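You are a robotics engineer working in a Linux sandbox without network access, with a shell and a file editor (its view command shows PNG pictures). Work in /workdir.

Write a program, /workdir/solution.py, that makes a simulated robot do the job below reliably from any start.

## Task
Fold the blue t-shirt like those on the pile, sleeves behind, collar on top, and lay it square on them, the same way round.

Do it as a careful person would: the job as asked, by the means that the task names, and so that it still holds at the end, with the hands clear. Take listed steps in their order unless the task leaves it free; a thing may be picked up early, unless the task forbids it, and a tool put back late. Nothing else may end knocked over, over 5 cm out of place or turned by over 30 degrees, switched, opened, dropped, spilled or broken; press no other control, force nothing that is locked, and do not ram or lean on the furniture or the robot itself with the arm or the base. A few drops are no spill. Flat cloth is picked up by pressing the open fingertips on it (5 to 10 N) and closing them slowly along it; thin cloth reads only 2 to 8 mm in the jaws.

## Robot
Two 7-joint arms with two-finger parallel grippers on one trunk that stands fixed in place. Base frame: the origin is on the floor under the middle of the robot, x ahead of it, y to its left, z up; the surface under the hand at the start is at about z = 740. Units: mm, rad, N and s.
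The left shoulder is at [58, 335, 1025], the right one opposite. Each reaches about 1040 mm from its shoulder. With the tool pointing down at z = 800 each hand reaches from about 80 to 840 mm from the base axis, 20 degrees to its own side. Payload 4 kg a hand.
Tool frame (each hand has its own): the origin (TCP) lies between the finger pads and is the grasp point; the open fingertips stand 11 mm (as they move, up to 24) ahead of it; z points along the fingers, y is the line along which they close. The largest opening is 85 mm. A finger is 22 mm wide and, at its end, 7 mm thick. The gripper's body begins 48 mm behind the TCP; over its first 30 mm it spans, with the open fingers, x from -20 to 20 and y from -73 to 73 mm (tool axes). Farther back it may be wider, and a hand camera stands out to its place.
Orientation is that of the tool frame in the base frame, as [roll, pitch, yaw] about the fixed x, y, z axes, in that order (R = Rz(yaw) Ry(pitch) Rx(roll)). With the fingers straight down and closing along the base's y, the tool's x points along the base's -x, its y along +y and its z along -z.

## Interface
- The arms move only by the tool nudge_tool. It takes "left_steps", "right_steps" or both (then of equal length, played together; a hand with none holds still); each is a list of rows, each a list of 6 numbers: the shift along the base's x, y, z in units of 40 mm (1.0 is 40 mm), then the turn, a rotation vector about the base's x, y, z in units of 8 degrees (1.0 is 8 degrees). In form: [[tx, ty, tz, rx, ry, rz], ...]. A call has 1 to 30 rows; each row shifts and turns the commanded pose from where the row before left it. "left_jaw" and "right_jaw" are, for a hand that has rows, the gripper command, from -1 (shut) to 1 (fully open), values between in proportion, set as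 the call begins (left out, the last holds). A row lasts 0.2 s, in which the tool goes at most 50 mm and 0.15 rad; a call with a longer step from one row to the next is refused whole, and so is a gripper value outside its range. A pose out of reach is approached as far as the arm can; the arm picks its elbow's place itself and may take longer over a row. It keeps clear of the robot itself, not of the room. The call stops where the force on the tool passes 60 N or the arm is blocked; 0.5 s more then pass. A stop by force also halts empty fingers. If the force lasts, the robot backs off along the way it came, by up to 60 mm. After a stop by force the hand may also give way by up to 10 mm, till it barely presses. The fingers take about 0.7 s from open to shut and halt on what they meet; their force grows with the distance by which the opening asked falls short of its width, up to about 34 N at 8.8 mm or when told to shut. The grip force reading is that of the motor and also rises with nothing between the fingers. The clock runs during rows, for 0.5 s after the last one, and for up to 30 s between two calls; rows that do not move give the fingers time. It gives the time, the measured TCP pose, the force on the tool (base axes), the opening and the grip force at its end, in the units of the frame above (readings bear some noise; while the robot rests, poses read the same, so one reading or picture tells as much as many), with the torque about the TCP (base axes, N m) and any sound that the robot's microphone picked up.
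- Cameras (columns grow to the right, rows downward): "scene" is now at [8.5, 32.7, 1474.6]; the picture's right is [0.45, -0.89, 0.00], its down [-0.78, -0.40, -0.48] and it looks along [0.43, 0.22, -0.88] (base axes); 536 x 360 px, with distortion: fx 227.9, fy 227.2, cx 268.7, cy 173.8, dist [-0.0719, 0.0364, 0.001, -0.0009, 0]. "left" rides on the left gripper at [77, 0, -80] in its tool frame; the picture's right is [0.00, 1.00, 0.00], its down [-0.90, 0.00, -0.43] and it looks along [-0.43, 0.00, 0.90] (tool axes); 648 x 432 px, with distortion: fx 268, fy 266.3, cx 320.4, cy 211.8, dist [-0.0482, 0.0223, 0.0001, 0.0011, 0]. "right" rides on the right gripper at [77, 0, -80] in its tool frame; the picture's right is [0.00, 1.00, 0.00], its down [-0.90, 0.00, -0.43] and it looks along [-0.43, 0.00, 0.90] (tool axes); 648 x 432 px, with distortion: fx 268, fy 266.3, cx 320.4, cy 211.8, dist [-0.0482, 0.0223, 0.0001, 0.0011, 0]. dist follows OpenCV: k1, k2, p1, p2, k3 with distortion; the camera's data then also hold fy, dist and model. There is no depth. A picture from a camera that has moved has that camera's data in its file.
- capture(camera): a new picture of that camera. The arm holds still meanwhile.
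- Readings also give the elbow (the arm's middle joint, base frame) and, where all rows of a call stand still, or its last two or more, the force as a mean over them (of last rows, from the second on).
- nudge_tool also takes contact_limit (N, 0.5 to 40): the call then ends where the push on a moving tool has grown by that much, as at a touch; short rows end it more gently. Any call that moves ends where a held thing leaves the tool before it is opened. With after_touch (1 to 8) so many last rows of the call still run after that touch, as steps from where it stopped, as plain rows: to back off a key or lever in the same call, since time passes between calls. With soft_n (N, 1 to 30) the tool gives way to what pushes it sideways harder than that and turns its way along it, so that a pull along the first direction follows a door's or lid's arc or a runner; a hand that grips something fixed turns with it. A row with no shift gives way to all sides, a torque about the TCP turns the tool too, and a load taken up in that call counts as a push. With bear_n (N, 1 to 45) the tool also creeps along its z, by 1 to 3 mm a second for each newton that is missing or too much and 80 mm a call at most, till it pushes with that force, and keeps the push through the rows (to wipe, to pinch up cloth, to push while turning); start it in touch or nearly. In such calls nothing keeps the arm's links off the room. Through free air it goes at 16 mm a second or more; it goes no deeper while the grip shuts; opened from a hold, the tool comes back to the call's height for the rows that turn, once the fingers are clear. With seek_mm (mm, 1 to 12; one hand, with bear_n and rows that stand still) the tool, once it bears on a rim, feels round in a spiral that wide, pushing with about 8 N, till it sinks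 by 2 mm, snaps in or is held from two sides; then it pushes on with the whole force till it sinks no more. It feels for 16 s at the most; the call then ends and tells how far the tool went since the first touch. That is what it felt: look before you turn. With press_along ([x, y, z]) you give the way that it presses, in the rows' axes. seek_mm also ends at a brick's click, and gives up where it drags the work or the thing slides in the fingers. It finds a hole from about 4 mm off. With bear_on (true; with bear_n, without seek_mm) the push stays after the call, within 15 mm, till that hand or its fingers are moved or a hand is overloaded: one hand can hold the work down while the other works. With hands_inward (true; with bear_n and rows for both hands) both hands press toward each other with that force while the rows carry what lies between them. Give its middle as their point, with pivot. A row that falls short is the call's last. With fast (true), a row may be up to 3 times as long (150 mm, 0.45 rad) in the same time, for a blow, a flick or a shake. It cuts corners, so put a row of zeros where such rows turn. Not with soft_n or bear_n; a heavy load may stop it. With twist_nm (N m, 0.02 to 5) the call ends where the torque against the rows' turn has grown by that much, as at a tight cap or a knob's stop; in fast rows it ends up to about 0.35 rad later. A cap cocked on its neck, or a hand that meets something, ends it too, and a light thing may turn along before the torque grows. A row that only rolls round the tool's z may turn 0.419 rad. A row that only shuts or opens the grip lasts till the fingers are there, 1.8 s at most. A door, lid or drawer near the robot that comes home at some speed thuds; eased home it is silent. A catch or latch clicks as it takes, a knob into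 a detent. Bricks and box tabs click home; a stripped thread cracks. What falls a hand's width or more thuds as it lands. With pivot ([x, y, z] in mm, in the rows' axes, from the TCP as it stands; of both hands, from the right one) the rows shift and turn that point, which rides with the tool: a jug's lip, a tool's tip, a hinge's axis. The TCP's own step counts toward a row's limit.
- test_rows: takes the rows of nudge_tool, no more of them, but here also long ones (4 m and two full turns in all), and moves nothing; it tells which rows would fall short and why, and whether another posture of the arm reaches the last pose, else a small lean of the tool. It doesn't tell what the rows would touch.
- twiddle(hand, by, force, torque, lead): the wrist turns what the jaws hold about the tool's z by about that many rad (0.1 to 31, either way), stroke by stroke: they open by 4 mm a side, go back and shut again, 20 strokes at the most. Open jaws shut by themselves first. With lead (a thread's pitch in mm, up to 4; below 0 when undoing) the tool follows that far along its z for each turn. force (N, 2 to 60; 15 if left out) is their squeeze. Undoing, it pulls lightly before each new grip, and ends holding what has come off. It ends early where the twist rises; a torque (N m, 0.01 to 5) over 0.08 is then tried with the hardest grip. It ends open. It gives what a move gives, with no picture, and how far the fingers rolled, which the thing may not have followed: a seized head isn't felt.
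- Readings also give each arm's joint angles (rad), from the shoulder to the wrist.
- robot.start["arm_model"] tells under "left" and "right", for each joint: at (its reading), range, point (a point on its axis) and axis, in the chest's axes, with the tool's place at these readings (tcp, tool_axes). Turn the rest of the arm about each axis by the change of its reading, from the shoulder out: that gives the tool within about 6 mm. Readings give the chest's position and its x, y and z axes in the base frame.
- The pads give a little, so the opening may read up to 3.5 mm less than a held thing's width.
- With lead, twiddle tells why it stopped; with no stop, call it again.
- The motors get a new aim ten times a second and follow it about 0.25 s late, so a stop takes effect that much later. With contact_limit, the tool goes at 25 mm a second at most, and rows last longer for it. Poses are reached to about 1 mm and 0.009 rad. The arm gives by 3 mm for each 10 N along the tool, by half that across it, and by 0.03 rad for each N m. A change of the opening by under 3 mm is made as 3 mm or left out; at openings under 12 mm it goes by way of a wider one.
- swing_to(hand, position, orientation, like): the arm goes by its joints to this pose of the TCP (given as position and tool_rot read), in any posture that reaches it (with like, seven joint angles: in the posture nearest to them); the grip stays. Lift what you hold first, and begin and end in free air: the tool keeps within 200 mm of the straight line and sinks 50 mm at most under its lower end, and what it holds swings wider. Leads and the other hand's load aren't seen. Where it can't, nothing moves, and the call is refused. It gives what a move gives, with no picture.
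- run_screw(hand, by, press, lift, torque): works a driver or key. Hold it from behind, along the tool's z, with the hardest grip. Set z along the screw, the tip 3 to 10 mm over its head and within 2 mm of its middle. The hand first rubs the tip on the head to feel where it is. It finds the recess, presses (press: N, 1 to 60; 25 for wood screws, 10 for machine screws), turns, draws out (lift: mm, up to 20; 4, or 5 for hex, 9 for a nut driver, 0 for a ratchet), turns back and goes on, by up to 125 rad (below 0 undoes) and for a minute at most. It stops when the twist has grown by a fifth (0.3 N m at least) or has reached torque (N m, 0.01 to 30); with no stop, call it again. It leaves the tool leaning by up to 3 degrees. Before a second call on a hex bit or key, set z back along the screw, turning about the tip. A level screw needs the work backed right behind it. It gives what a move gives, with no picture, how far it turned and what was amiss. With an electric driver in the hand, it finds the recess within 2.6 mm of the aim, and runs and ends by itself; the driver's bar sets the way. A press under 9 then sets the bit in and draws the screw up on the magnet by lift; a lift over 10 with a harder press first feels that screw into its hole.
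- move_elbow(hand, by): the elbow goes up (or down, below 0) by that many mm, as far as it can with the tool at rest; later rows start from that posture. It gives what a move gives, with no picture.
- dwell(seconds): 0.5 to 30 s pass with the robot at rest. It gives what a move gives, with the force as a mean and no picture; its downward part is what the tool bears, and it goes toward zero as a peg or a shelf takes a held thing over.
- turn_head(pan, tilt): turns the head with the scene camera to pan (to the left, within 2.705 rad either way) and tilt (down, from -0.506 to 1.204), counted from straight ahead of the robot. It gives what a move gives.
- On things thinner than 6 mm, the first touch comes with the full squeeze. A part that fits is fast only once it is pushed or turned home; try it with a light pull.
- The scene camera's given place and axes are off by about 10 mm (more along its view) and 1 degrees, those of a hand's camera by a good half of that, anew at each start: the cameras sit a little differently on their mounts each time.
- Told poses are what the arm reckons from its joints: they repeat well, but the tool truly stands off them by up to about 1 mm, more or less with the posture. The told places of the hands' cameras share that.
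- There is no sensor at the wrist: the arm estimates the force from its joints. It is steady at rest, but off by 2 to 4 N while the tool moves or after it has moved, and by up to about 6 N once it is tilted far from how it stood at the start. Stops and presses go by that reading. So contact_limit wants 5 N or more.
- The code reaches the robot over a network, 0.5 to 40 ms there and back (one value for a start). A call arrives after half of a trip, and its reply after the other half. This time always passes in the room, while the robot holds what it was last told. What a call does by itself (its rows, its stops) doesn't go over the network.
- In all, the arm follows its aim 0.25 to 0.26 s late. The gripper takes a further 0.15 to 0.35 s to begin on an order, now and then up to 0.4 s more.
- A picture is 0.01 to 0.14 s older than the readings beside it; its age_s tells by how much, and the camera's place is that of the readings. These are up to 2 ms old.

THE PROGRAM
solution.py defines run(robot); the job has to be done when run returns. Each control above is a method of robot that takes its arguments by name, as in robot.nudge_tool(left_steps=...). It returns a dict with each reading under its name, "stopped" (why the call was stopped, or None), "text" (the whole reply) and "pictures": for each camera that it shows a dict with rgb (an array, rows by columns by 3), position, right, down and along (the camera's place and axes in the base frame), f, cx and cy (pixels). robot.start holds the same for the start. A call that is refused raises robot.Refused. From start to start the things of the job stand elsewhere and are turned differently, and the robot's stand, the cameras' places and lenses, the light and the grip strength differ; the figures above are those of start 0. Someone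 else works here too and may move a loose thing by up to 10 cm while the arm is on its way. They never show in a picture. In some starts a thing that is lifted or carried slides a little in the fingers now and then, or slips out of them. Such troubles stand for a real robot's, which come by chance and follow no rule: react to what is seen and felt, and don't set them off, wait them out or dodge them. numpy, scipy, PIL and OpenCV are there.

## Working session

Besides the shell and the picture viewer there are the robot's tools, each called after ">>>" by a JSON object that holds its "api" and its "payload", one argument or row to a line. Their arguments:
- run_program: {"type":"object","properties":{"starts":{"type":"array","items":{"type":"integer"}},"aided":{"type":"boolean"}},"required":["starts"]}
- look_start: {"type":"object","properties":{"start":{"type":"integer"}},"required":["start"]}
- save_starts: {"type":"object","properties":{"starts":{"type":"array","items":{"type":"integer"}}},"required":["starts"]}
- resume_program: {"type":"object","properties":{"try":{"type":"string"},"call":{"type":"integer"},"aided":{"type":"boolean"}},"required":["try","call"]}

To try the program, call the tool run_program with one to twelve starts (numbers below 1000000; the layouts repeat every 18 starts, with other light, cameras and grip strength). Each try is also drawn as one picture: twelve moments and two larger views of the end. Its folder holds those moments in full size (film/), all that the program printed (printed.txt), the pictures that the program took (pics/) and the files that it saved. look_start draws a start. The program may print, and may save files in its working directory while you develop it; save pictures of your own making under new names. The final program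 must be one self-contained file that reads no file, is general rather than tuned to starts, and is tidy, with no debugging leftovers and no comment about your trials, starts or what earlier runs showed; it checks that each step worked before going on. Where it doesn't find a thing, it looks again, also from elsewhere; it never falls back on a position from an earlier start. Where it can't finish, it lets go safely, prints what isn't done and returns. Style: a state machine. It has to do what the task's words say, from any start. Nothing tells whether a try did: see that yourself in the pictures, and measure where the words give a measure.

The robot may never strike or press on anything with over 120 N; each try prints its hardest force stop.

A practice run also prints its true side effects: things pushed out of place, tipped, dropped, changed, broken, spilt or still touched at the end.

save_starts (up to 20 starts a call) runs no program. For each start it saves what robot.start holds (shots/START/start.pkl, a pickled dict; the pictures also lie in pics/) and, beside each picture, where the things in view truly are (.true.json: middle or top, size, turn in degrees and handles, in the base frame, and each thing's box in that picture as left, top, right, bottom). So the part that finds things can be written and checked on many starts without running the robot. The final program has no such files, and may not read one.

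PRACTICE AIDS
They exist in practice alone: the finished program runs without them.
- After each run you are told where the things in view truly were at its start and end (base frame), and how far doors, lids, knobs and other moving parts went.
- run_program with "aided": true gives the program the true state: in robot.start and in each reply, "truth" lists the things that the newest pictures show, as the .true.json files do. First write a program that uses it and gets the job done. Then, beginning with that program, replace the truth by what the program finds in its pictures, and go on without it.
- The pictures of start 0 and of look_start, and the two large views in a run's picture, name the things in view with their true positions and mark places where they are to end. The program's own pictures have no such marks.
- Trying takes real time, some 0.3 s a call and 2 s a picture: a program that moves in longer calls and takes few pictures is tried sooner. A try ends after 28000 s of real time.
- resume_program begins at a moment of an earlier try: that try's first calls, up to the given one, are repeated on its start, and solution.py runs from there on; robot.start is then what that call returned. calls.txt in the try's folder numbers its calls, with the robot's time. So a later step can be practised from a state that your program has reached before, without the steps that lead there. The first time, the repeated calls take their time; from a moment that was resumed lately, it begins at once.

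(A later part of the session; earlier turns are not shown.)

View /tmp/a.png

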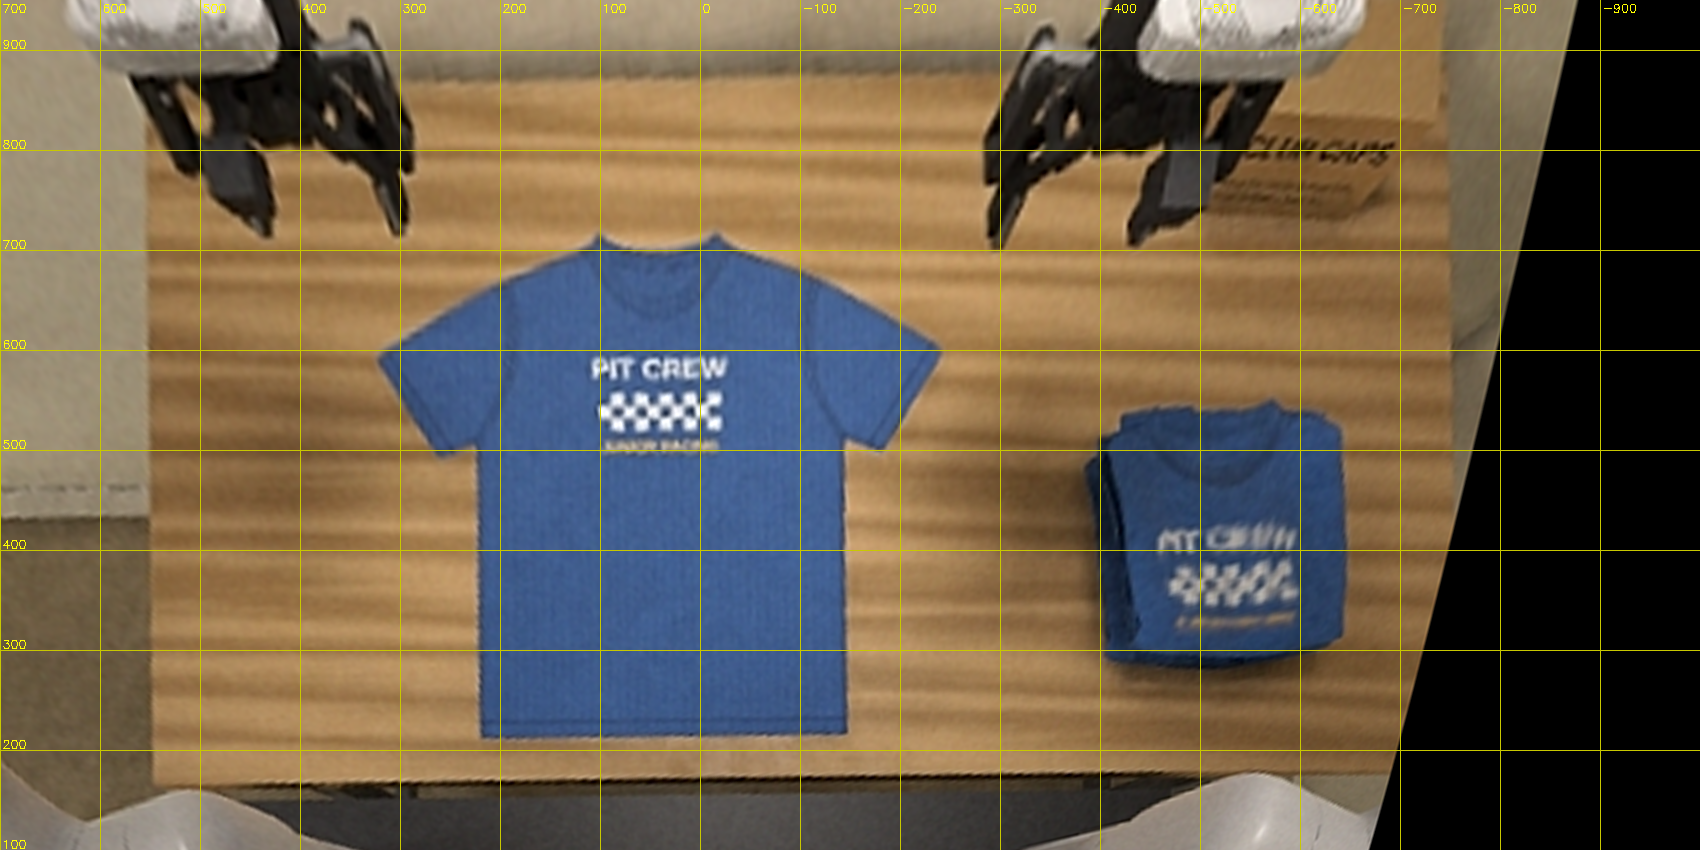

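View /tmp/b.png

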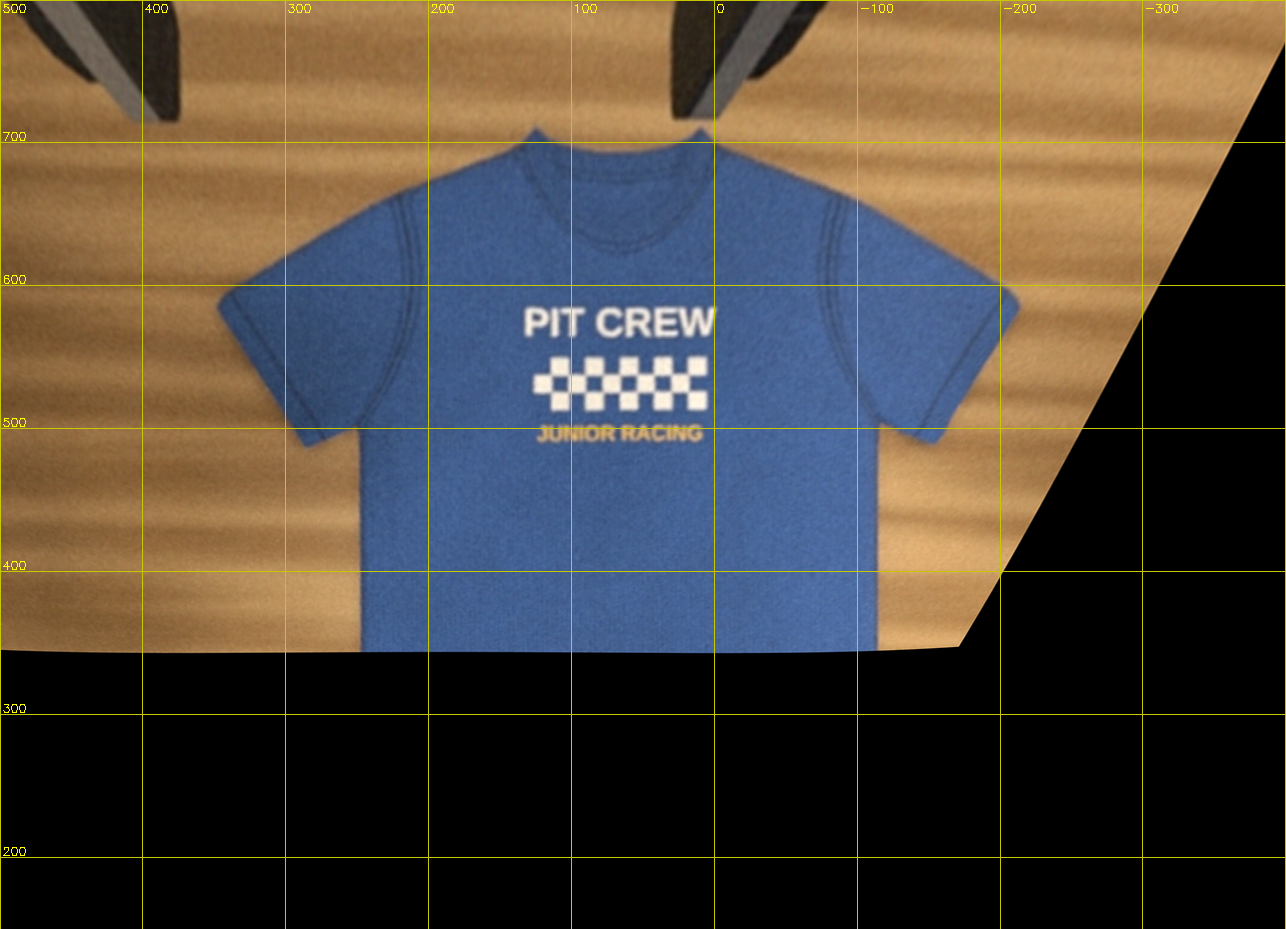

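```bash
cd /workdir/dev; cat > lib.py <<'EOF'
import numpy as np, cv2, time, json
from scipy.spatial.transform import Rotation as Rot
SIDES=('left','right')
DOWN=Rot.from_euler('xyz',[np.pi,0,np.pi])
def ori(yaw=0.0,lean=(0,0,0)):
    return Rot.from_rotvec(np.radians(np.array(lean,float)))*Rot.from_euler('z',yaw,degrees=True)*DOWN
class Bot:
    def __init__(s,robot):
        s.r=robot; s.last=robot.start; s.t0=time.time()
    def pos(s,h): return np.array(s.last[h+'_position'],float)
    def rot(s,h): return Rot.from_euler('xyz',s.last[h+'_tool_rot'])
    def log(s,tag=''):
        l=s.last
        print(tag,'t=%.1f real=%.0f'%(l['time_s'],time.time()-s.t0),'STOP:'+str(l['stopped']) if l.get('stopped') else '')
        for h in SIDES: print('    ',h,l[h+'_position'],'F',l[h+'_contact_force'],'w',l[h+'_width'],'g',l[h+'_grip_force'],'elb',l[h+'_elbow'])
    def call(s,name,**k):
        r=getattr(s.r,name)(**k); s.last={**s.last,**r}; return r
    def rows(s,paths,**k):
        """paths: hand -> list of (pos,rot)"""
        n=len(next(iter(paths.values())))
        steps={}
        for h,p in paths.items():
            c=s.pos(h); q=s.rot(h); out=[]
            for P,Q in p:
                Q=q if Q is None else Q
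                out.append([float(v) for v in np.r_[(P-c)/40,np.degrees((Q*q.inv()).as_rotvec())/8]]); c=P; q=Q
            steps[h]=out
        for i in range(0,n,30):
            r=s.call('nudge_tool',**{h+'_steps':v[i:i+30] for h,v in steps.items()},**k)
            if r['stopped']: break
        return r
    def go(s,speed=40,n=None,**kw):
        goals={h:kw.pop(h) for h in SIDES if h in kw}
        goals={h:(np.array(g[0],float),g[1] if g[1] is not None else s.rot(h)) for h,g in goals.items()}
        if n is None:
            n=1
            for h,(P,Q) in goals.items():
                n=max(n,int(np.ceil(np.linalg.norm(P-s.pos(h))/speed)),int(np.ceil((Q*s.rot(h).inv()).magnitude()/0.14)))
        paths={}
        for h,(P,Q) in goals.items():
            c=s.pos(h); q=s.rot(h); rv=(Q*q.inv()).as_rotvec()
            paths[h]=[(c+(P-c)*t,Rot.from_rotvec(rv*t)*q) for t in np.arange(1,n+1)/n]
        return s.rows(paths,**kw)
    def way(s,pts,speed=30,**kw):
        """pts: hand -> list of waypoints (pos,rot or None)"""
        cur={h:(s.pos(h),s.rot(h)) for h in pts}; paths={h:[] for h in pts}
        for i in range(len(next(iter(pts.values())))):
            g={h:(np.array(pts[h][i][0],float),pts[h][i][1] if pts[h][i][1] is not None else cur[h][1]) for h in pts}
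            n=max(max(1,int(np.ceil(np.linalg.norm(g[h][0]-cur[h][0])/speed)),int(np.ceil((g[h][1]*cur[h][1].inv()).magnitude()/0.14))) for h in pts)
            for h in pts:
                c,q=cur[h]; rv=(g[h][1]*q.inv()).as_rotvec()
                paths[h]+=[(c+(g[h][0]-c)*t,Rot.from_rotvec(rv*t)*q) for t in np.arange(1,n+1)/n]
            cur=g
        return s.rows(paths,**kw)
    def jaw(s,hands,mm,n=1,**k):
        v=float(np.clip(mm/85*2-1,-1,1))
        return s.call('nudge_tool',**{h+'_steps':[[0]*6]*n for h in hands},**{h+'_jaw':v for h in hands},**k)
    def snap(s,*cams):
        return [s.call('capture',camera=c)['pictures'][c] for c in cams]
def shirt_frame(robot):
    T=robot.start['truth']; T=T['things'] if isinstance(T,dict) else T
    sh=[x for x in T if x['name']=='blue t-shirt'][0]
    c=np.array(sh['own_corners']); hem=((c[0]+c[1])/2)[:2]; u=np.array(sh['neck'])[:2]-hem; u/=np.linalg.norm(u)
    return hem,u,np.array([-u[1],u[0]])
EOF
cat > e1.py <<'EOF'
def run(robot):
    b=Bot(robot)
    print(robot.start['truth'])
    hem,u,v=shirt_frame(robot); yaw=np.degrees(np.arctan2(u[1],u[0]))
    P=lambda a,c,z: np.r_[hem+a*u+c*v,z]
    r=b.call('turn_head',pan=0,tilt=1.05); print(r['text'], list(r['pictures']))
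    Q=ori(yaw)
    b.go(left=(P(445,150,900),Q),right=(P(25,-107,900),Q),left_jaw=0.1,right_jaw=0.1); b.log('above')
    r=b.go(left=(P(445,-107,790),Q),right=(P(25,-107,790),Q)); b.log('above'); print(r['text'], list(r['pictures']))
    b.snap('scene','left','right')
    r=b.go(left=(P(445,-107,765),Q),right=(P(25,-107,765),Q)); b.log('near')
    r=b.jaw(SIDES,46,n=8,bear_n=7); b.log('bear'); print(r['text'])
    b.snap('left','right')
    for w in (36,26,16,0):
        r=b.jaw(SIDES,w,n=3,bear_n=7); b.log('close %d'%w)
    b.snap('left','right')
    b.go(left=(P(445,-107,800),Q),right=(P(25,-107,800),Q),speed=15); b.log('lift')
    b.snap('scene','left','right')
    b.go(left=(P(445,-60,940),Q),right=(P(25,-60,940),Q),speed=25); b.log('lift')
    b.snap('scene','left','right')
EOF
cat lib.py e1.py > ../solution.py
```

```text
(no output)
```

>>> {"api": "run_program", "payload": {
  "starts": [7],
  "aided": true
}}

```text
start 7: the program ran to its end; ended at 29 s after 24 calls; force stops 0; side effects: club tee is still touched; picture: runs/003_start7/film.png
truly, at the start (base frame, mm): blue t-shirt middle [481.0, 38.0, 742.0], its own corners (two of the hem, then the upper outer ends) [[222.0, 221.0, 742.0], [221.0, -144.0, 743.0], [607.0, -236.0, 743.0], [608.0, 312.0, 743.0]], the middle of its top edge [705.0, 38.0, 742.0], 100% lying open; folded blue t-shirt middle [393.0, -487.0, 792.0], turned -88.0 degrees; folded blue t-shirt middle [399.0, -490.0, 771.0], turned -87.0 degrees; folded blue t-shirt middle [403.0, -486.0, 750.0], turned -89.0 degrees
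truly, at the end (base frame, mm): blue t-shirt middle [481.0, 32.0, 815.0], its own corners (two of the hem, then the upper outer ends) [[222.0, 146.0, 742.0], [222.0, -30.0, 862.0], [613.0, -28.0, 770.0], [608.0, 238.0, 742.0]], the middle of its top edge [702.0, 3.0, 824.0], 53% lying open
6.0]
     right [246.5, -68.7, 765.0] F [-0.1, -1.9, 1.0] w 47.2 g 0.0 elb [295.1, -208.0, 1352.2]
bear t=13.8 real=127 
     left [666.6, -70.4, 763.5] F [0.0, -0.1, 7.1] w 46.1 g 1.2 elb [423.9, 133.1, 1099.0]
     right [246.8, -67.9, 763.6] F [0.1, -1.7, 7.5] w 46.3 g 0.4 elb [294.0, -206.0, 1352.0]
time_s: 13.8
left_position: [666.6, -70.4, 763.5]
left_tool_rot: [-3.138, 0.009, 3.135]
left_contact_force: [0.0, -0.1, 7.1]
left_mean force: [-0.22, -0.07, 6.97]
left_torque: [0.16, -0.05, 0.22]
left_width: 46.1
left_grip_force: 1.2
left_joint angles: [0.511, 1.403, -0.579, 0.311, 0.576, 1.468, 2.466]
left_elbow: [423.9, 133.1, 1099.0]
right_position: [246.8, -67.9, 763.6]
right_tool_rot: [3.142, 0.002, 3.135]
right_contact_force: [0.1, -1.7, 7.5]
right_mean force: [0.1, -1.7, 7.48]
right_torque: [0.19, -0.07, 0.2]
right_width: 46.3
right_grip_force: 0.4
right_joint angles: [0.511, 0.689, -0.604, 2.253, 0.937, 0.468, 1.255]
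right_elbow: [294.0, -206.0, 1352.0]
left joints allow a turn about the tool's z of: [0.524, -5.585]
right joints allow a turn about the tool's z of: [6.283, -2.094]
chest position: [-0.3, -0.0, 1024.8]
chest axes: [[1.0, 0.0, 0.0002], [0.0, 1.0, 0.0], [-0.0002, 0.0, 1.0]]
head pan, tilt: [0.0, 1.051]
close 36 t=15.6 real=155 
     left [667.2, -69.6, 764.5] F [-0.5, 0.2, 7.7] w 36.4 g 1.6 elb [423.9, 131.0, 1095.0]
     right [246.9, -67.5, 765.5] F [-1.2, 0.0, 7.4] w 34.4 g 2.3 elb [295.0, -208.8, 1352.0]
close 26 t=17.3 real=176 
     left [667.6, -69.8, 765.8] F [-1.8, -0.4, 7.8] w 23.9 g 1.1 elb [424.1, 131.1, 1096.1]
     right [247.2, -67.6, 766.0] F [-0.3, -0.1, 6.2] w 24.4 g 1.2 elb [293.1, -208.0, 1353.9]
close 16 t=18.8 real=197 
     left [667.6, -70.3, 766.2] F [-0.9, 0.4, 7.4] w 14.4 g 1.1 elb [424.1, 132.0, 1098.0]
     right [247.0, -67.7, 766.4] F [-0.1, -0.8, 8.4] w 15.3 g 1.6 elb [294.1, -210.1, 1353.0]
close 0 t=24.7 real=304 
     left [667.1, -70.9, 766.1] F [-0.7, -0.1, 7.6] w 6.4 g 16.3 elb [424.0, 133.0, 1100.2]
     right [246.8, -68.2, 766.4] F [-1.2, -1.3, 7.0] w 4.3 g 4.7 elb [294.1, -210.1, 1353.0]
lift t=26.6 real=346 
     left [665.2, -68.0, 794.3] F [-0.6, -0.9, -0.6] w 6.0 g 16.1 elb [418.0, 120.9, 1096.0]
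     right [246.2, -68.9, 798.3] F [-0.9, -0.9, 0.6] w 4.1 g 4.3 elb [287.9, -241.1, 1366.9]
lift t=28.6 real=390 
     left [666.5, -22.0, 938.9] F [-0.2, -0.2, -1.4] w 6.0 g 16.1 elb [410.1, 136.9, 1155.1]
     right [245.9, -21.1, 939.8] F [-0.8, -0.2, 0.2] w 4.1 g 4.4 elb [233.0, -293.0, 1407.4]
```

```bash
cd /workdir; ls runs/003_start7 runs/003_start7/*/; cat runs/003_start7/calls.txt | cut -c1-200; head -c 4000 runs/003_start7/printed.txt
```

```text
runs/003_start7:
calls.txt
film
film.png
pics
printed.txt
solution.py

runs/003_start7/film/:
00_0s.png
01_6s.png
02_6s.png
03_6s.png
04_14s.png
05_14s.png
06_25s.png
07_25s.png
08_27s.png
09_29s.png
10_29s.png
11_29s.png

runs/003_start7/pics/:
000_left.json
000_left.png
000_right.json
000_right.png
000_scene.json
000_scene.png
005_scene.json
005_scene.png
006_left.json
006_left.png
007_right.json
007_right.png
011_left.json
011_left.png
012_right.json
012_right.png
018_left.json
018_left.png
019_right.json
019_right.png
021_scene.json
021_scene.png
022_left.json
022_left.png
023_right.json
023_right.png
025_scene.json
025_scene.png
026_left.json
026_left.png
027_right.json
027_right.png
1 1.2 s turn_head
2 3.5 s nudge_tool
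3 5.5 s nudge_tool
4 5.5 s capture
5 5.5 s capture
6 5.5 s capture
7 6.9 s nudge_tool
8 13.8 s nudge_tool
9 13.8 s capture
10 13.9 s capture
11 15.6 s nudge_tool
12 17.3 s nudge_tool
13 18.8 s nudge_tool
14 24.7 s nudge_tool
15 24.7 s capture
16 24.7 s capture
17 26.6 s nudge_tool
18 26.6 s capture
19 26.6 s capture
20 26.7 s capture
21 28.6 s nudge_tool
22 28.6 s capture
23 28.6 s capture
24 28.6 s capture
[{'name': 'blue t-shirt', 'centre': [481.0, 38.0, 742.0], 'corners': [[222.0, 221.0, 742.0], [221.0, -144.0, 743.0], [607.0, -236.0, 743.0], [608.0, 312.0, 743.0]], 'top_z': 748.0, 'own_corners': [[222.0, 221.0, 742.0], [221.0, -144.0, 743.0], [607.0, -236.0, 743.0], [608.0, 312.0, 743.0]], 'lies_open': 1.0, 'neck': [705.0, 38.0, 742.0]}, {'name': 'folded blue t-shirt', 'centre': [393.0, -487.0, 792.0], 'size': [215.0, 244.0, 21.0], 'yaw': -88.0, 'tilt': 0, 'foot_top_z': [781.0, 802.0]}, {'name': 'folded blue t-shirt', 'centre': [399.0, -490.0, 771.0], 'size': [215.0, 244.0, 21.0], 'yaw': -87.0, 'tilt': 0, 'foot_top_z': [759.0, 783.0]}, {'name': 'folded blue t-shirt', 'centre': [403.0, -486.0, 750.0], 'size': [215.0, 244.0, 21.0], 'yaw': -89.0, 'tilt': 0, 'foot_top_z': [738.0, 762.0]}]
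time_s: 1.2
left_position: [516.6, 256.0, 973.8]
left_tool_rot: [3.142, 0.0, 3.141]
left_contact_force: [-0.1, 0.0, 0.1]
left_torque: [-0.01, -0.02, 0.0]
left_width: 85.3
left_grip_force: 0.0
left_joint angles: [-0.351, 0.559, -0.819, 1.532, 0.422, 1.236, 2.611]
left_elbow: [262.9, 412.0, 1384.2]
right_position: [487.1, -240.7, 988.9]
right_tool_rot: [-3.141, 0.0, 3.142]
right_contact_force: [-0.2, 0.2, -0.3]
right_torque: [0.0, 0.02, 0.01]
right_width: 85.3
right_grip_force: 0.1
right_joint angles: [-0.463, 0.574, -1.072, 1.587, 0.518, 1.295, 2.454]
right_elbow: [257.2, -438.1, 1380.9]
chest position: [-0.1, -0.0, 1024.8]
chest axes: [[1.0, 0.0, 0.0], [0.0, 1.0, 0.0], [0.0, 0.0, 1.0]]
head pan, tilt: [0.0, 1.051] []
above t=3.5 real=6 
     left [666.3, 188.5, 899.8] F [-0.5, 0.2, 1.7] w 47.2 g 0.1 elb [403.0, 348.0, 1268.1]
     right [245.8, -68.7, 899.7] F [0.1, -0.6, 2.3] w 47.2 g 0.0 elb [230.2, -310.0, 1408.9]
above t=5.5 real=9 
     left [667.1, -68.8, 790.5] F [-0.8, -0.7, 0.4] w 47.2 g 0.1 elb [419.8, 124.8, 1097.9]
     right [246.7, -69.0, 790.0] F [-1.0, -1.3, 0.4] w 47.2 g 0.0 elb [287.9, -233.0, 1364.9]
time_s: 5.5
left_position: [667.1, -68.8, 790.5]
left_tool_rot: [3.14, 0.0, -3.14]
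left_contact_force: [-0.8, -0.7, 0.4]
left_torque: [0.16, -0.16, -0.03]
left_width: 47.2
left_grip_force: 0.1
left_joint angles: [0.534, 1.403, -0.585, 0.206, 0.578, 1.567, 2.492]
left_elbow: [419.8, 124.8, 1097.9]
right_position: [246.7, -69.0, 790.0]
right_tool_rot: [-3.14, 0.0, 3.142]
right_contact_force: [-1.0, -1.3, 0.4]
right_torque: [0.24, -0.1, -0.2]
right_width: 47.2
right_grip_force: 0.0
right_joint angles: [0.431, 0.641, -0.71, 2.236, 0.834, 0.553, 1.353]
right_elbow: [287.9, -233.0, 1364.9]
left joints allow a turn about the tool's z of: [0.524, -5.585]
right joints allow a turn about the tool's z of: [6.283, -2.094]
chest position: [-0.1, -0.0, 1024.8]
chest axes: [[1.0, 0.0, 0.0], [0.0, 1.0, 0.0], [0.0, 0.0, 1.0]]
head pan, tilt: [0.0, 1.051] []
near t=6.9 real=25 
     left [665.5, -69.7, 764.6] F [-0.6, -1.8, 1.1] w 44.4 g 0.0 elb [423.9, 131.2, 1096.0]
     right [246.5, -68.7, 765.0] F [-0.1, -1.9, 1.0] w 47.2 g 0.0 elb [295.1, -208.0, 1352.2]
bear t=13.8 real=127 
     left [666.6, -70.4, 763.5] F [0.0, -0.1, 7.1] w 46.1 g 1.2 elb [423.9, 133.1, 1099.0]
     right [246.8, -67.9, 763.6] F [0.1, -1.7, 7.5] w 46.3 g 0.4 elb [294.0, -206.0, 1352.0]
time_s: 13.8
left_position: [666.6, -70.4, 763.5]
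left_tool_rot: [-3.138, 0.009, 3.135]
left_contact_force: [0.0, -0.1, 7.1]
left_mean force: [-0.22, -0.07, 6.97]
left_torque: [0.16, -0.05, 0.22]
left_width: 46.1
left_grip_force: 1.2
left_joint angles: [0.511, 1.403, -0.579, 0.311, 0.576, 1.468, 2.466]
left_elbow: [423.9, 133.1, 1099.0]
right_position: [246.8, -67.9, 763.6]
right_tool_rot: [3.142, 0.002, 3.135]
right_contact_force: [0.1, -1.7, 7.5]
right_mean force: [0.1, -1.7, 7.48]
right_torque: [0.19, -0.07, 0.2]
right_width: 46.3
right_grip_force: 0.4
right_joint angles: [0.511, 0.689, -0.604, 2.253, 0.937, 0.468, 1.255]
right_elbow: [294.0, -206.0, 1352.0]
left joints allow a turn about the tool's z of: [0.524, -5.585]
right joints allow a turn about the tool's z of: [6.283, -2.094]
ch
```

View /workdir/runs/003_start7/film.png

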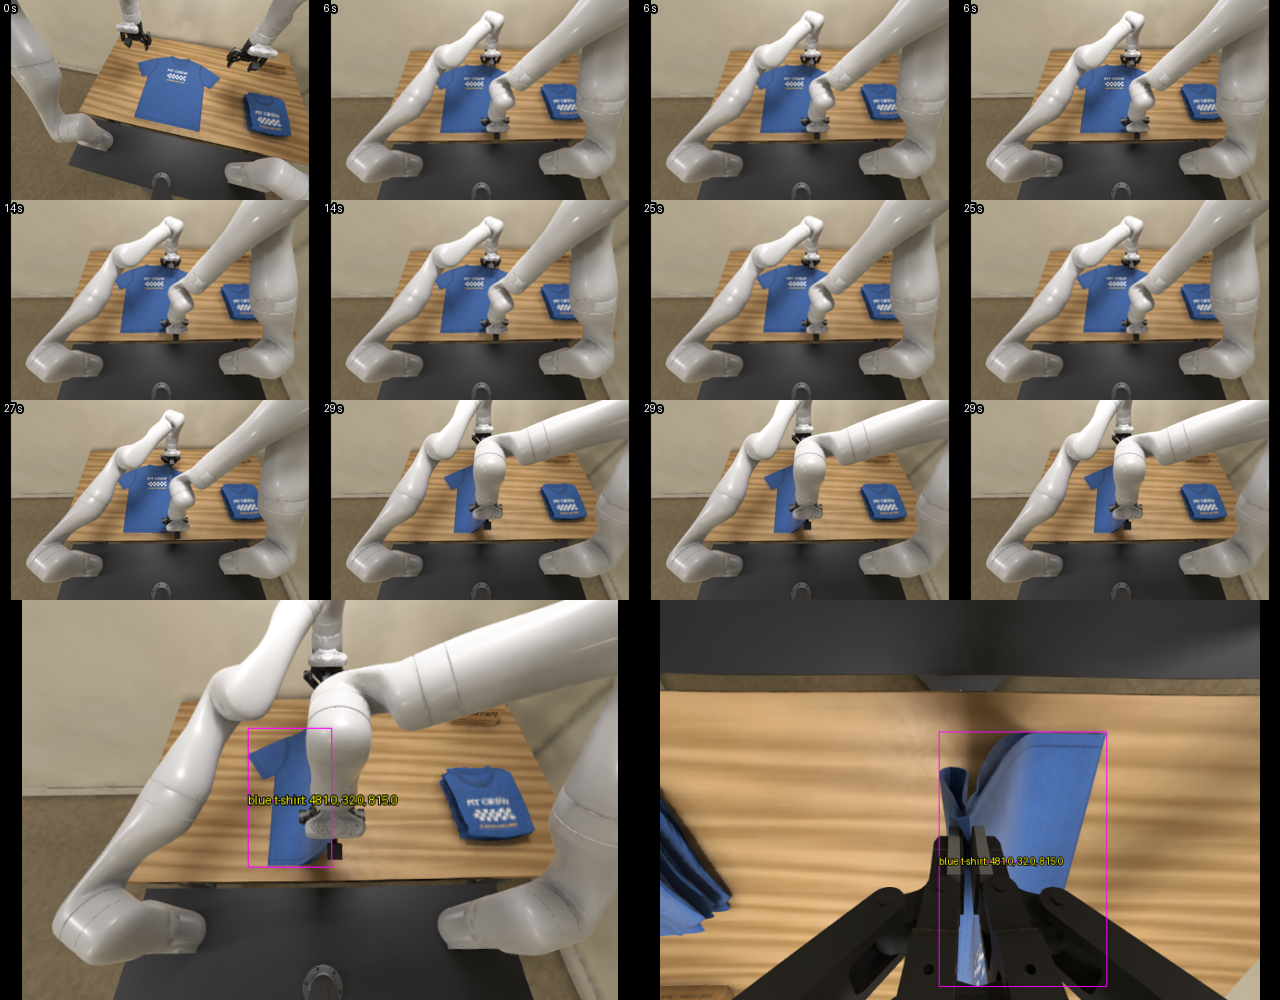

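```bash
cd /workdir/dev; cat > mont.py <<'EOF'
import sys,cv2,numpy as np,glob,os
def mont(files,out,cols=3,w=536):
    ims=[]
    for f in files:
        m=cv2.imread(f); m=cv2.resize(m,(w,int(w*2/3)),interpolation=cv2.INTER_AREA)
        cv2.putText(m,os.path.basename(f)[:-4],(4,16),0,0.5,(0,255,255),1); ims.append(m)
    while len(ims)%cols: ims.append(np.zeros_like(ims[0]))
    cv2.imwrite(out,np.vstack([np.hstack(ims[i:i+cols]) for i in range(0,len(ims),cols)]))
if __name__=='__main__':
    d=glob.glob('/workdir/runs/'+sys.argv[1]+'*')[0]
    fs=[f for f in sorted(glob.glob(d+'/pics/*.png')) if not os.path.basename(f).startswith('000')]
    if len(sys.argv)>2: fs=eval('fs[%s]'%sys.argv[2])
    mont(fs,'/tmp/a.png',int(sys.argv[3]) if len(sys.argv)>3 else 3, int(sys.argv[4]) if len(sys.argv)>4 else 536)
EOF
python3 mont.py 003 1:
```

```text
(no output)
```

View /tmp/a.png

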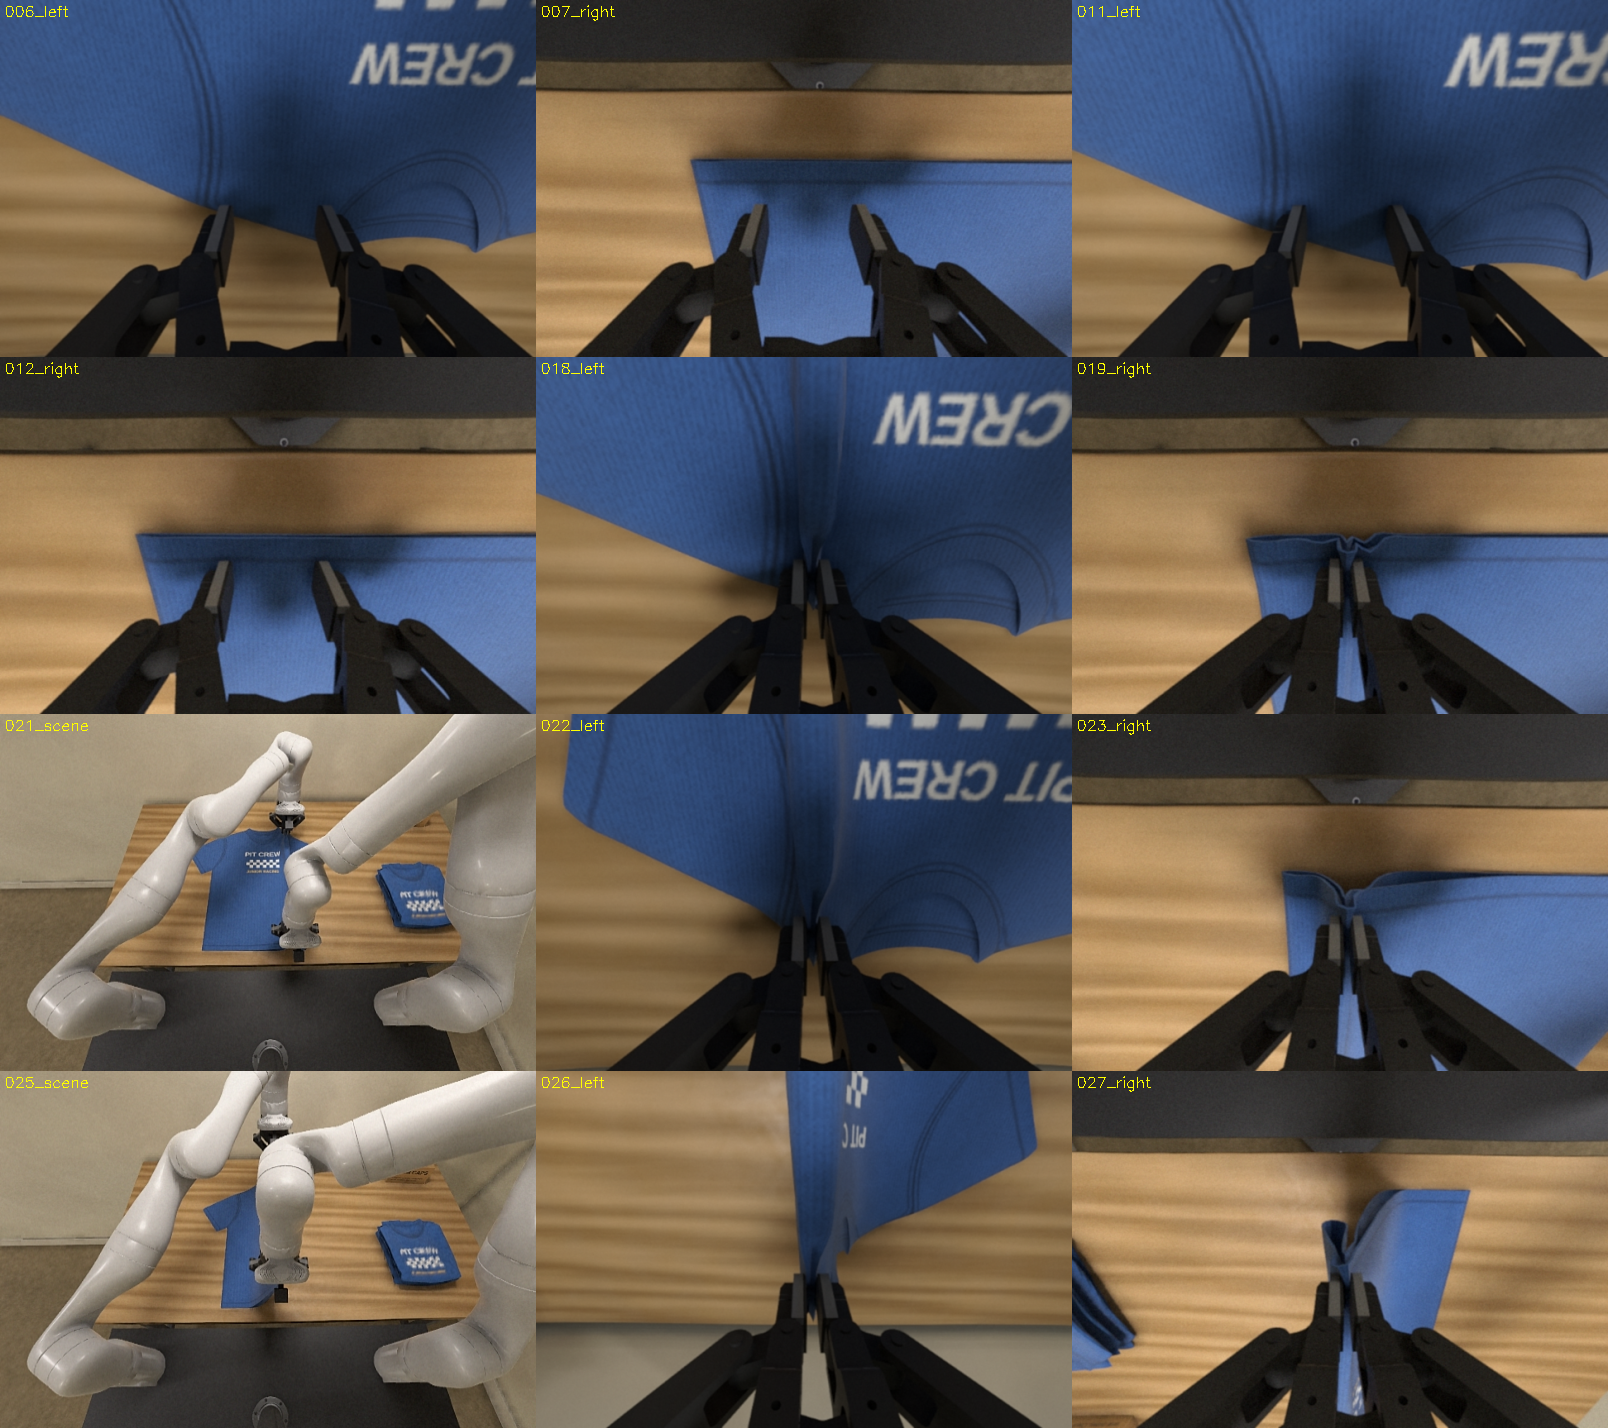

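```bash
cd /workdir/dev; cat >> lib.py <<'EOF'
CENTRES={0:(476,49),1:(499,-118),2:(545,147),3:(476,85),4:(520,61),5:(501,-20),6:(471,8),7:(481,38),8:(534,68),9:(483,36),10:(539,74),11:(500,-67),12:(501,91),13:(517,121),14:(465,61),15:(499,147),16:(469,108),17:(507,124)}
def which(robot):
    c=[x for x in robot.start['truth'] if x['name']=='blue t-shirt'][0]['centre']
    return min(CENTRES,key=lambda k:np.hypot(CENTRES[k][0]-c[0],CENTRES[k][1]-c[1]))
def J(mm): return float(np.clip(mm/85*2-1,-1,1))
def tip(mm): return float(np.interp(mm,[0,15,25,35,46,60,72,85],[24,24,23.6,22.8,21.4,18.8,15.5,11]))
def grip(b,w,n=1,**k):
    return b.call('nudge_tool',**{h+'_steps':[[0]*6]*n for h in w},**{h+'_jaw':J(x) for h,x in w.items()},**k)
def short(b,tag):
    l=b.last
    print('%-10s t=%.1f real=%.0f'%(tag,l['time_s'],time.time()-b.t0),' | '.join('%s Fz %.1f w %.1f g %.1f'%(np.round(l[h+'_position']).astype(int).tolist(),l[h+'_contact_force'][2],l[h+'_width'],l[h+'_grip_force']) for h in SIDES),'STOP:'+str(l['stopped']) if l.get('stopped') else '')
EOF
cat > e2.py <<'EOF'
def run(robot):
    b=Bot(robot); k=which(robot)
    hem,u,v=shirt_frame(robot); yaw=np.degrees(np.arctan2(u[1],u[0]))
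    P=lambda a,c,z: np.r_[hem+a*u+c*v,z]
    # (a, c, opening, yaw) per hand, force, steps
    V={4:((25,107,85,0),(25,-107,50,0),10,1),
       8:((25,107,85,0),(25,-107,50,0),10,4),
       10:((15,107,60,90),(25,-107,70,90),7,2),
       2:((25,107,85,0),(25,-107,50,0),4,2)}[k]
    F,N=V[2:]; g=dict(zip(SIDES,V[:2]))
    Q={h:ori(yaw+g[h][3]*(-1 if h=='left' else 1)) for h in SIDES}
    at=lambda dz:{h:(P(g[h][0],g[h][1],744+tip(g[h][2])+dz),Q[h]) for h in SIDES}
    b.go(**at(90),**{h+'_jaw':J(g[h][2]) for h in SIDES}); short(b,'above')
    b.go(**at(0),speed=35); short(b,'near')
    b.call('nudge_tool',left_steps=[[0]*6]*2,right_steps=[[0]*6]*2,bear_n=F); short(b,'bear')
    for i in range(N):
        grip(b,{h:g[h][2]*(1-(i+1)/N) for h in SIDES},bear_n=F); short(b,'close')
    b.snap('left','right')
    b.go(**at(60),speed=20); short(b,'lift')
    b.snap('left','right')
EOF
cat lib.py e2.py > ../solution.py
```

```text
(no output)
```

>>> {"api": "run_program", "payload": {
  "starts": [4,8,10,2],
  "aided": true
}}

```text
start 4: the program ran to its end; ended at 12 s after 9 calls; force stops 0; side effects: club tee is still touched; picture: runs/004_start4/film.png
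truly, at the start (base frame, mm): blue t-shirt middle [520.0, 61.0, 742.0], its own corners (two of the hem, then the upper outer ends) [[250.0, 228.0, 742.0], [271.0, -136.0, 743.0], [662.0, -206.0, 743.0], [631.0, 342.0, 743.0]], the middle of its top edge [744.0, 73.0, 742.0], 100% lying open; folded blue t-shirt middle [410.0, -413.0, 792.0], turned -95.0 degrees; folded blue t-shirt middle [412.0, -423.0, 771.0], turned -93.0 degrees; folded blue t-shirt middle [417.0, -419.0, 750.0], turned -96.0 degrees
truly, at the end (base frame, mm): blue t-shirt middle [503.0, 60.0, 750.0], its own corners (two of the hem, then the upper outer ends) [[251.0, 158.0, 757.0], [263.0, -61.0, 750.0], [641.0, -205.0, 742.0], [610.0, 340.0, 742.0]], the middle of its top edge [724.0, 72.0, 742.0], 94% lying open; folded blue t-shirt middle [410.0, -413.0, 792.0], turned -95.0 degrees; folded blue t-shirt middle [417.0, -419.0, 750.0], turned -96.0 degrees; folded blue t-shirt middle [412.0, -423.0, 771.0], turned -93.0 degrees
above      t=2.7 real=3 [279, 154, 846] Fz 0.4 w 85.1 g 0.0 | [292, -59, 855] Fz -1.7 w 50.4 g 0.1 
near       t=4.0 real=22 [280, 154, 754] Fz -1.1 w 85.1 g 0.8 | [291, -59, 764] Fz -0.4 w 50.4 g 0.1 
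bear       t=5.0 real=44 [280, 154, 752] Fz 14.4 w 85.6 g 0.6 | [292, -59, 762] Fz 12.5 w 51.5 g 3.0 
close      t=10.5 real=208 [281, 151, 767] Fz 9.6 w 6.4 g 14.4 | [292, -56, 766] Fz 10.0 w 4.5 g 9.1 
lift       t=11.8 real=239 [279, 154, 811] Fz -0.5 w 6.1 g 13.8 | [290, -58, 821] Fz -0.3 w 4.5 g 9.5

start 8: the program ran to its end; ended at 18 s after 12 calls; force stops 0; side effects: club tee is still touched; picture: runs/004_start8/film.png
truly, at the start (base frame, mm): blue t-shirt middle [534.0, 68.0, 742.0], its own corners (two of the hem, then the upper outer ends) [[263.0, 233.0, 742.0], [287.0, -131.0, 743.0], [678.0, -198.0, 743.0], [643.0, 350.0, 743.0]], the middle of its top edge [758.0, 82.0, 742.0], 100% lying open; folded blue t-shirt middle [543.0, -484.0, 792.0], turned -66.0 degrees; folded blue t-shirt middle [549.0, -490.0, 771.0], turned -65.0 degrees; folded blue t-shirt middle [552.0, -482.0, 750.0], turned -68.0 degrees
truly, at the end (base frame, mm): blue t-shirt middle [516.0, 68.0, 750.0], its own corners (two of the hem, then the upper outer ends) [[264.0, 168.0, 760.0], [280.0, -55.0, 747.0], [656.0, -196.0, 743.0], [620.0, 348.0, 742.0]], the middle of its top edge [737.0, 82.0, 742.0], 95% lying open
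above      t=2.9 real=3 [293, 159, 845] Fz -1.2 w 85.3 g 0.0 | [307, -55, 855] Fz 0.1 w 50.4 g 0.1 
near       t=4.0 real=16 [294, 159, 755] Fz 1.6 w 85.3 g 0.1 | [307, -54, 765] Fz 0.3 w 50.4 g 0.0 
bear       t=5.8 real=55 [294, 159, 753] Fz 4.6 w 85.7 g 0.6 | [307, -52, 763] Fz 13.4 w 50.8 g 2.3 
close      t=7.3 real=87 [294, 158, 759] Fz 15.8 w 65.1 g 6.9 | [307, -52, 765] Fz 10.0 w 35.7 g 3.4 
close      t=8.8 real=127 [294, 158, 764] Fz 11.0 w 40.3 g 4.8 | [307, -52, 766] Fz 11.1 w 24.4 g 2.6 
close      t=10.3 real=182 [294, 156, 766] Fz 10.2 w 20.8 g 3.2 | [307, -51, 766] Fz 11.4 w 11.5 g 3.2 
close      t=15.8 real=291 [295, 155, 767] Fz 10.1 w 6.3 g 14.6 | [307, -50, 766] Fz 10.0 w 3.6 g 28.8 
lift       t=17.5 real=314 [293, 159, 812] Fz -0.4 w 4.0 g 28.6 | [306, -53, 821] Fz -1.3 w 3.6 g 28.3

start 10: the program ran to its end; ended at 10 s after 10 calls; force stops 0; side effects: club tee is still touched; picture: runs/004_start10/film.png
truly, at the start (base frame, mm): blue t-shirt middle [539.0, 74.0, 742.0], its own corners (two of the hem, then the upper outer ends) [[263.0, 231.0, 742.0], [298.0, -133.0, 743.0], [691.0, -187.0, 742.0], [639.0, 359.0, 743.0]], the middle of its top edge [762.0, 95.0, 742.0], 100% lying open; folded blue t-shirt middle [400.0, -375.0, 792.0], turned -85.0 degrees; folded blue t-shirt middle [407.0, -376.0, 771.0], turned -84.0 degrees; folded blue t-shirt middle [412.0, -371.0, 750.0], turned -86.0 degrees
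truly, at the end (base frame, mm): blue t-shirt middle [503.0, 64.0, 751.0], its own corners (two of the hem, then the upper outer ends) [[246.0, 202.0, 788.0], [281.0, -92.0, 789.0], [645.0, -201.0, 742.0], [606.0, 346.0, 742.0]], the middle of its top edge [723.0, 79.0, 742.0], 96% lying open; folded blue t-shirt middle [400.0, -375.0, 792.0], turned -85.0 degrees; folded blue t-shirt middle [412.0, -371.0, 750.0], turned -86.0 degrees; folded blue t-shirt middle [407.0, -376.0, 771.0], turned -84.0 degrees
above      t=3.0 real=3 [285, 156, 852] Fz -1.1 w 60.4 g 0.1 | [316, -55, 850] Fz 0.4 w 70.4 g 0.2 
near       t=4.2 real=22 [286, 158, 763] Fz -0.6 w 60.4 g 0.1 | [316, -55, 760] Fz 0.0 w 70.4 g 0.0 
bear       t=5.1 real=41 [287, 158, 760] Fz 5.8 w 61.2 g 1.3 | [316, -55, 758] Fz 6.5 w 71.6 g 2.3 
close      t=6.4 real=67 [288, 157, 765] Fz 9.8 w 29.6 g 1.9 | [319, -53, 765] Fz 13.3 w 36.4 g 3.3 
close      t=8.7 real=128 [287, 157, 766] Fz 6.2 w 4.4 g 20.6 | [317, -54, 766] Fz 7.0 w 4.8 g 20.8 
lift       t=9.9 real=168 [284, 157, 819] Fz -0.7 w 4.4 g 20.2 | [314, -55, 817] Fz -1.9 w 4.4 g 21.1

start 2: the program ran to its end; ended at 14 s after 10 calls; force stops 0; side effects: club tee is still touched; picture: runs/004_start2/film.png
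truly, at the start (base frame, mm): blue t-shirt middle [545.0, 147.0, 742.0], its own corners (two of the hem, then the upper outer ends) [[266.0, 299.0, 742.0], [307.0, -63.0, 743.0], [702.0, -111.0, 742.0], [640.0, 434.0, 743.0]], the middle of its top edge [768.0, 172.0, 742.0], 100% lying open; folded blue t-shirt middle [477.0, -385.0, 792.0], turned -98.0 degrees; folded blue t-shirt middle [478.0, -397.0, 771.0], turned -97.0 degrees; folded blue t-shirt middle [484.0, -394.0, 750.0], turned -100.0 degrees
truly, at the end (base frame, mm): blue t-shirt middle [531.0, 146.0, 751.0], its own corners (two of the hem, then the upper outer ends) [[269.0, 228.0, 764.0], [299.0, 16.0, 743.0], [686.0, -111.0, 742.0], [622.0, 431.0, 742.0]], the middle of its top edge [752.0, 171.0, 742.0], 95% lying open; folded blue t-shirt middle [477.0, -385.0, 792.0], turned -98.0 degrees; folded blue t-shirt middle [478.0, -397.0, 771.0], turned -97.0 degrees; folded blue t-shirt middle [484.0, -394.0, 750.0], turned -100.0 degrees
above      t=2.9 real=4 [300, 227, 845] Fz 0.0 w 85.3 g 0.1 | [324, 14, 854] Fz -1.0 w 50.3 g 0.1 
near       t=4.1 real=21 [299, 226, 755] Fz 0.1 w 85.3 g 0.0 | [324, 14, 765] Fz 2.2 w 50.3 g 0.1 
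bear       t=5.2 real=48 [300, 226, 753] Fz 4.0 w 85.3 g 0.4 | [324, 14, 764] Fz 2.8 w 50.3 g 0.5 
close      t=7.5 real=105 [300, 226, 765] Fz 3.8 w 40.5 g 1.5 | [324, 16, 766] Fz 4.4 w 23.1 g 0.9 
close      t=13.0 real=257 [299, 226, 767] Fz 4.1 w 5.1 g 42.9 | [323, 16, 767] Fz 3.9 w 4.8 g 7.7 
lift       t=14.3 real=279 [299, 227, 814] Fz -0.6 w 5.1 g 43.3 | [324, 12, 822] Fz -0.8 w 4.4 g 5.6
```

```bash
ls /workdir/runs
```

```text
002_start1
003_start7
004_start10
004_start2
004_start4
004_start8
```

```bash
cd /workdir/dev; python3 -c "
from mont import *
fs=[]
for s in (4,8,10,2): fs+=[f for f in sorted(glob.glob(f'../runs/004_start{s}/pics/*.png')) if '/000' not in f]
mont(fs,'/tmp/a.png',4,450)"
```

```text
(no output)
```

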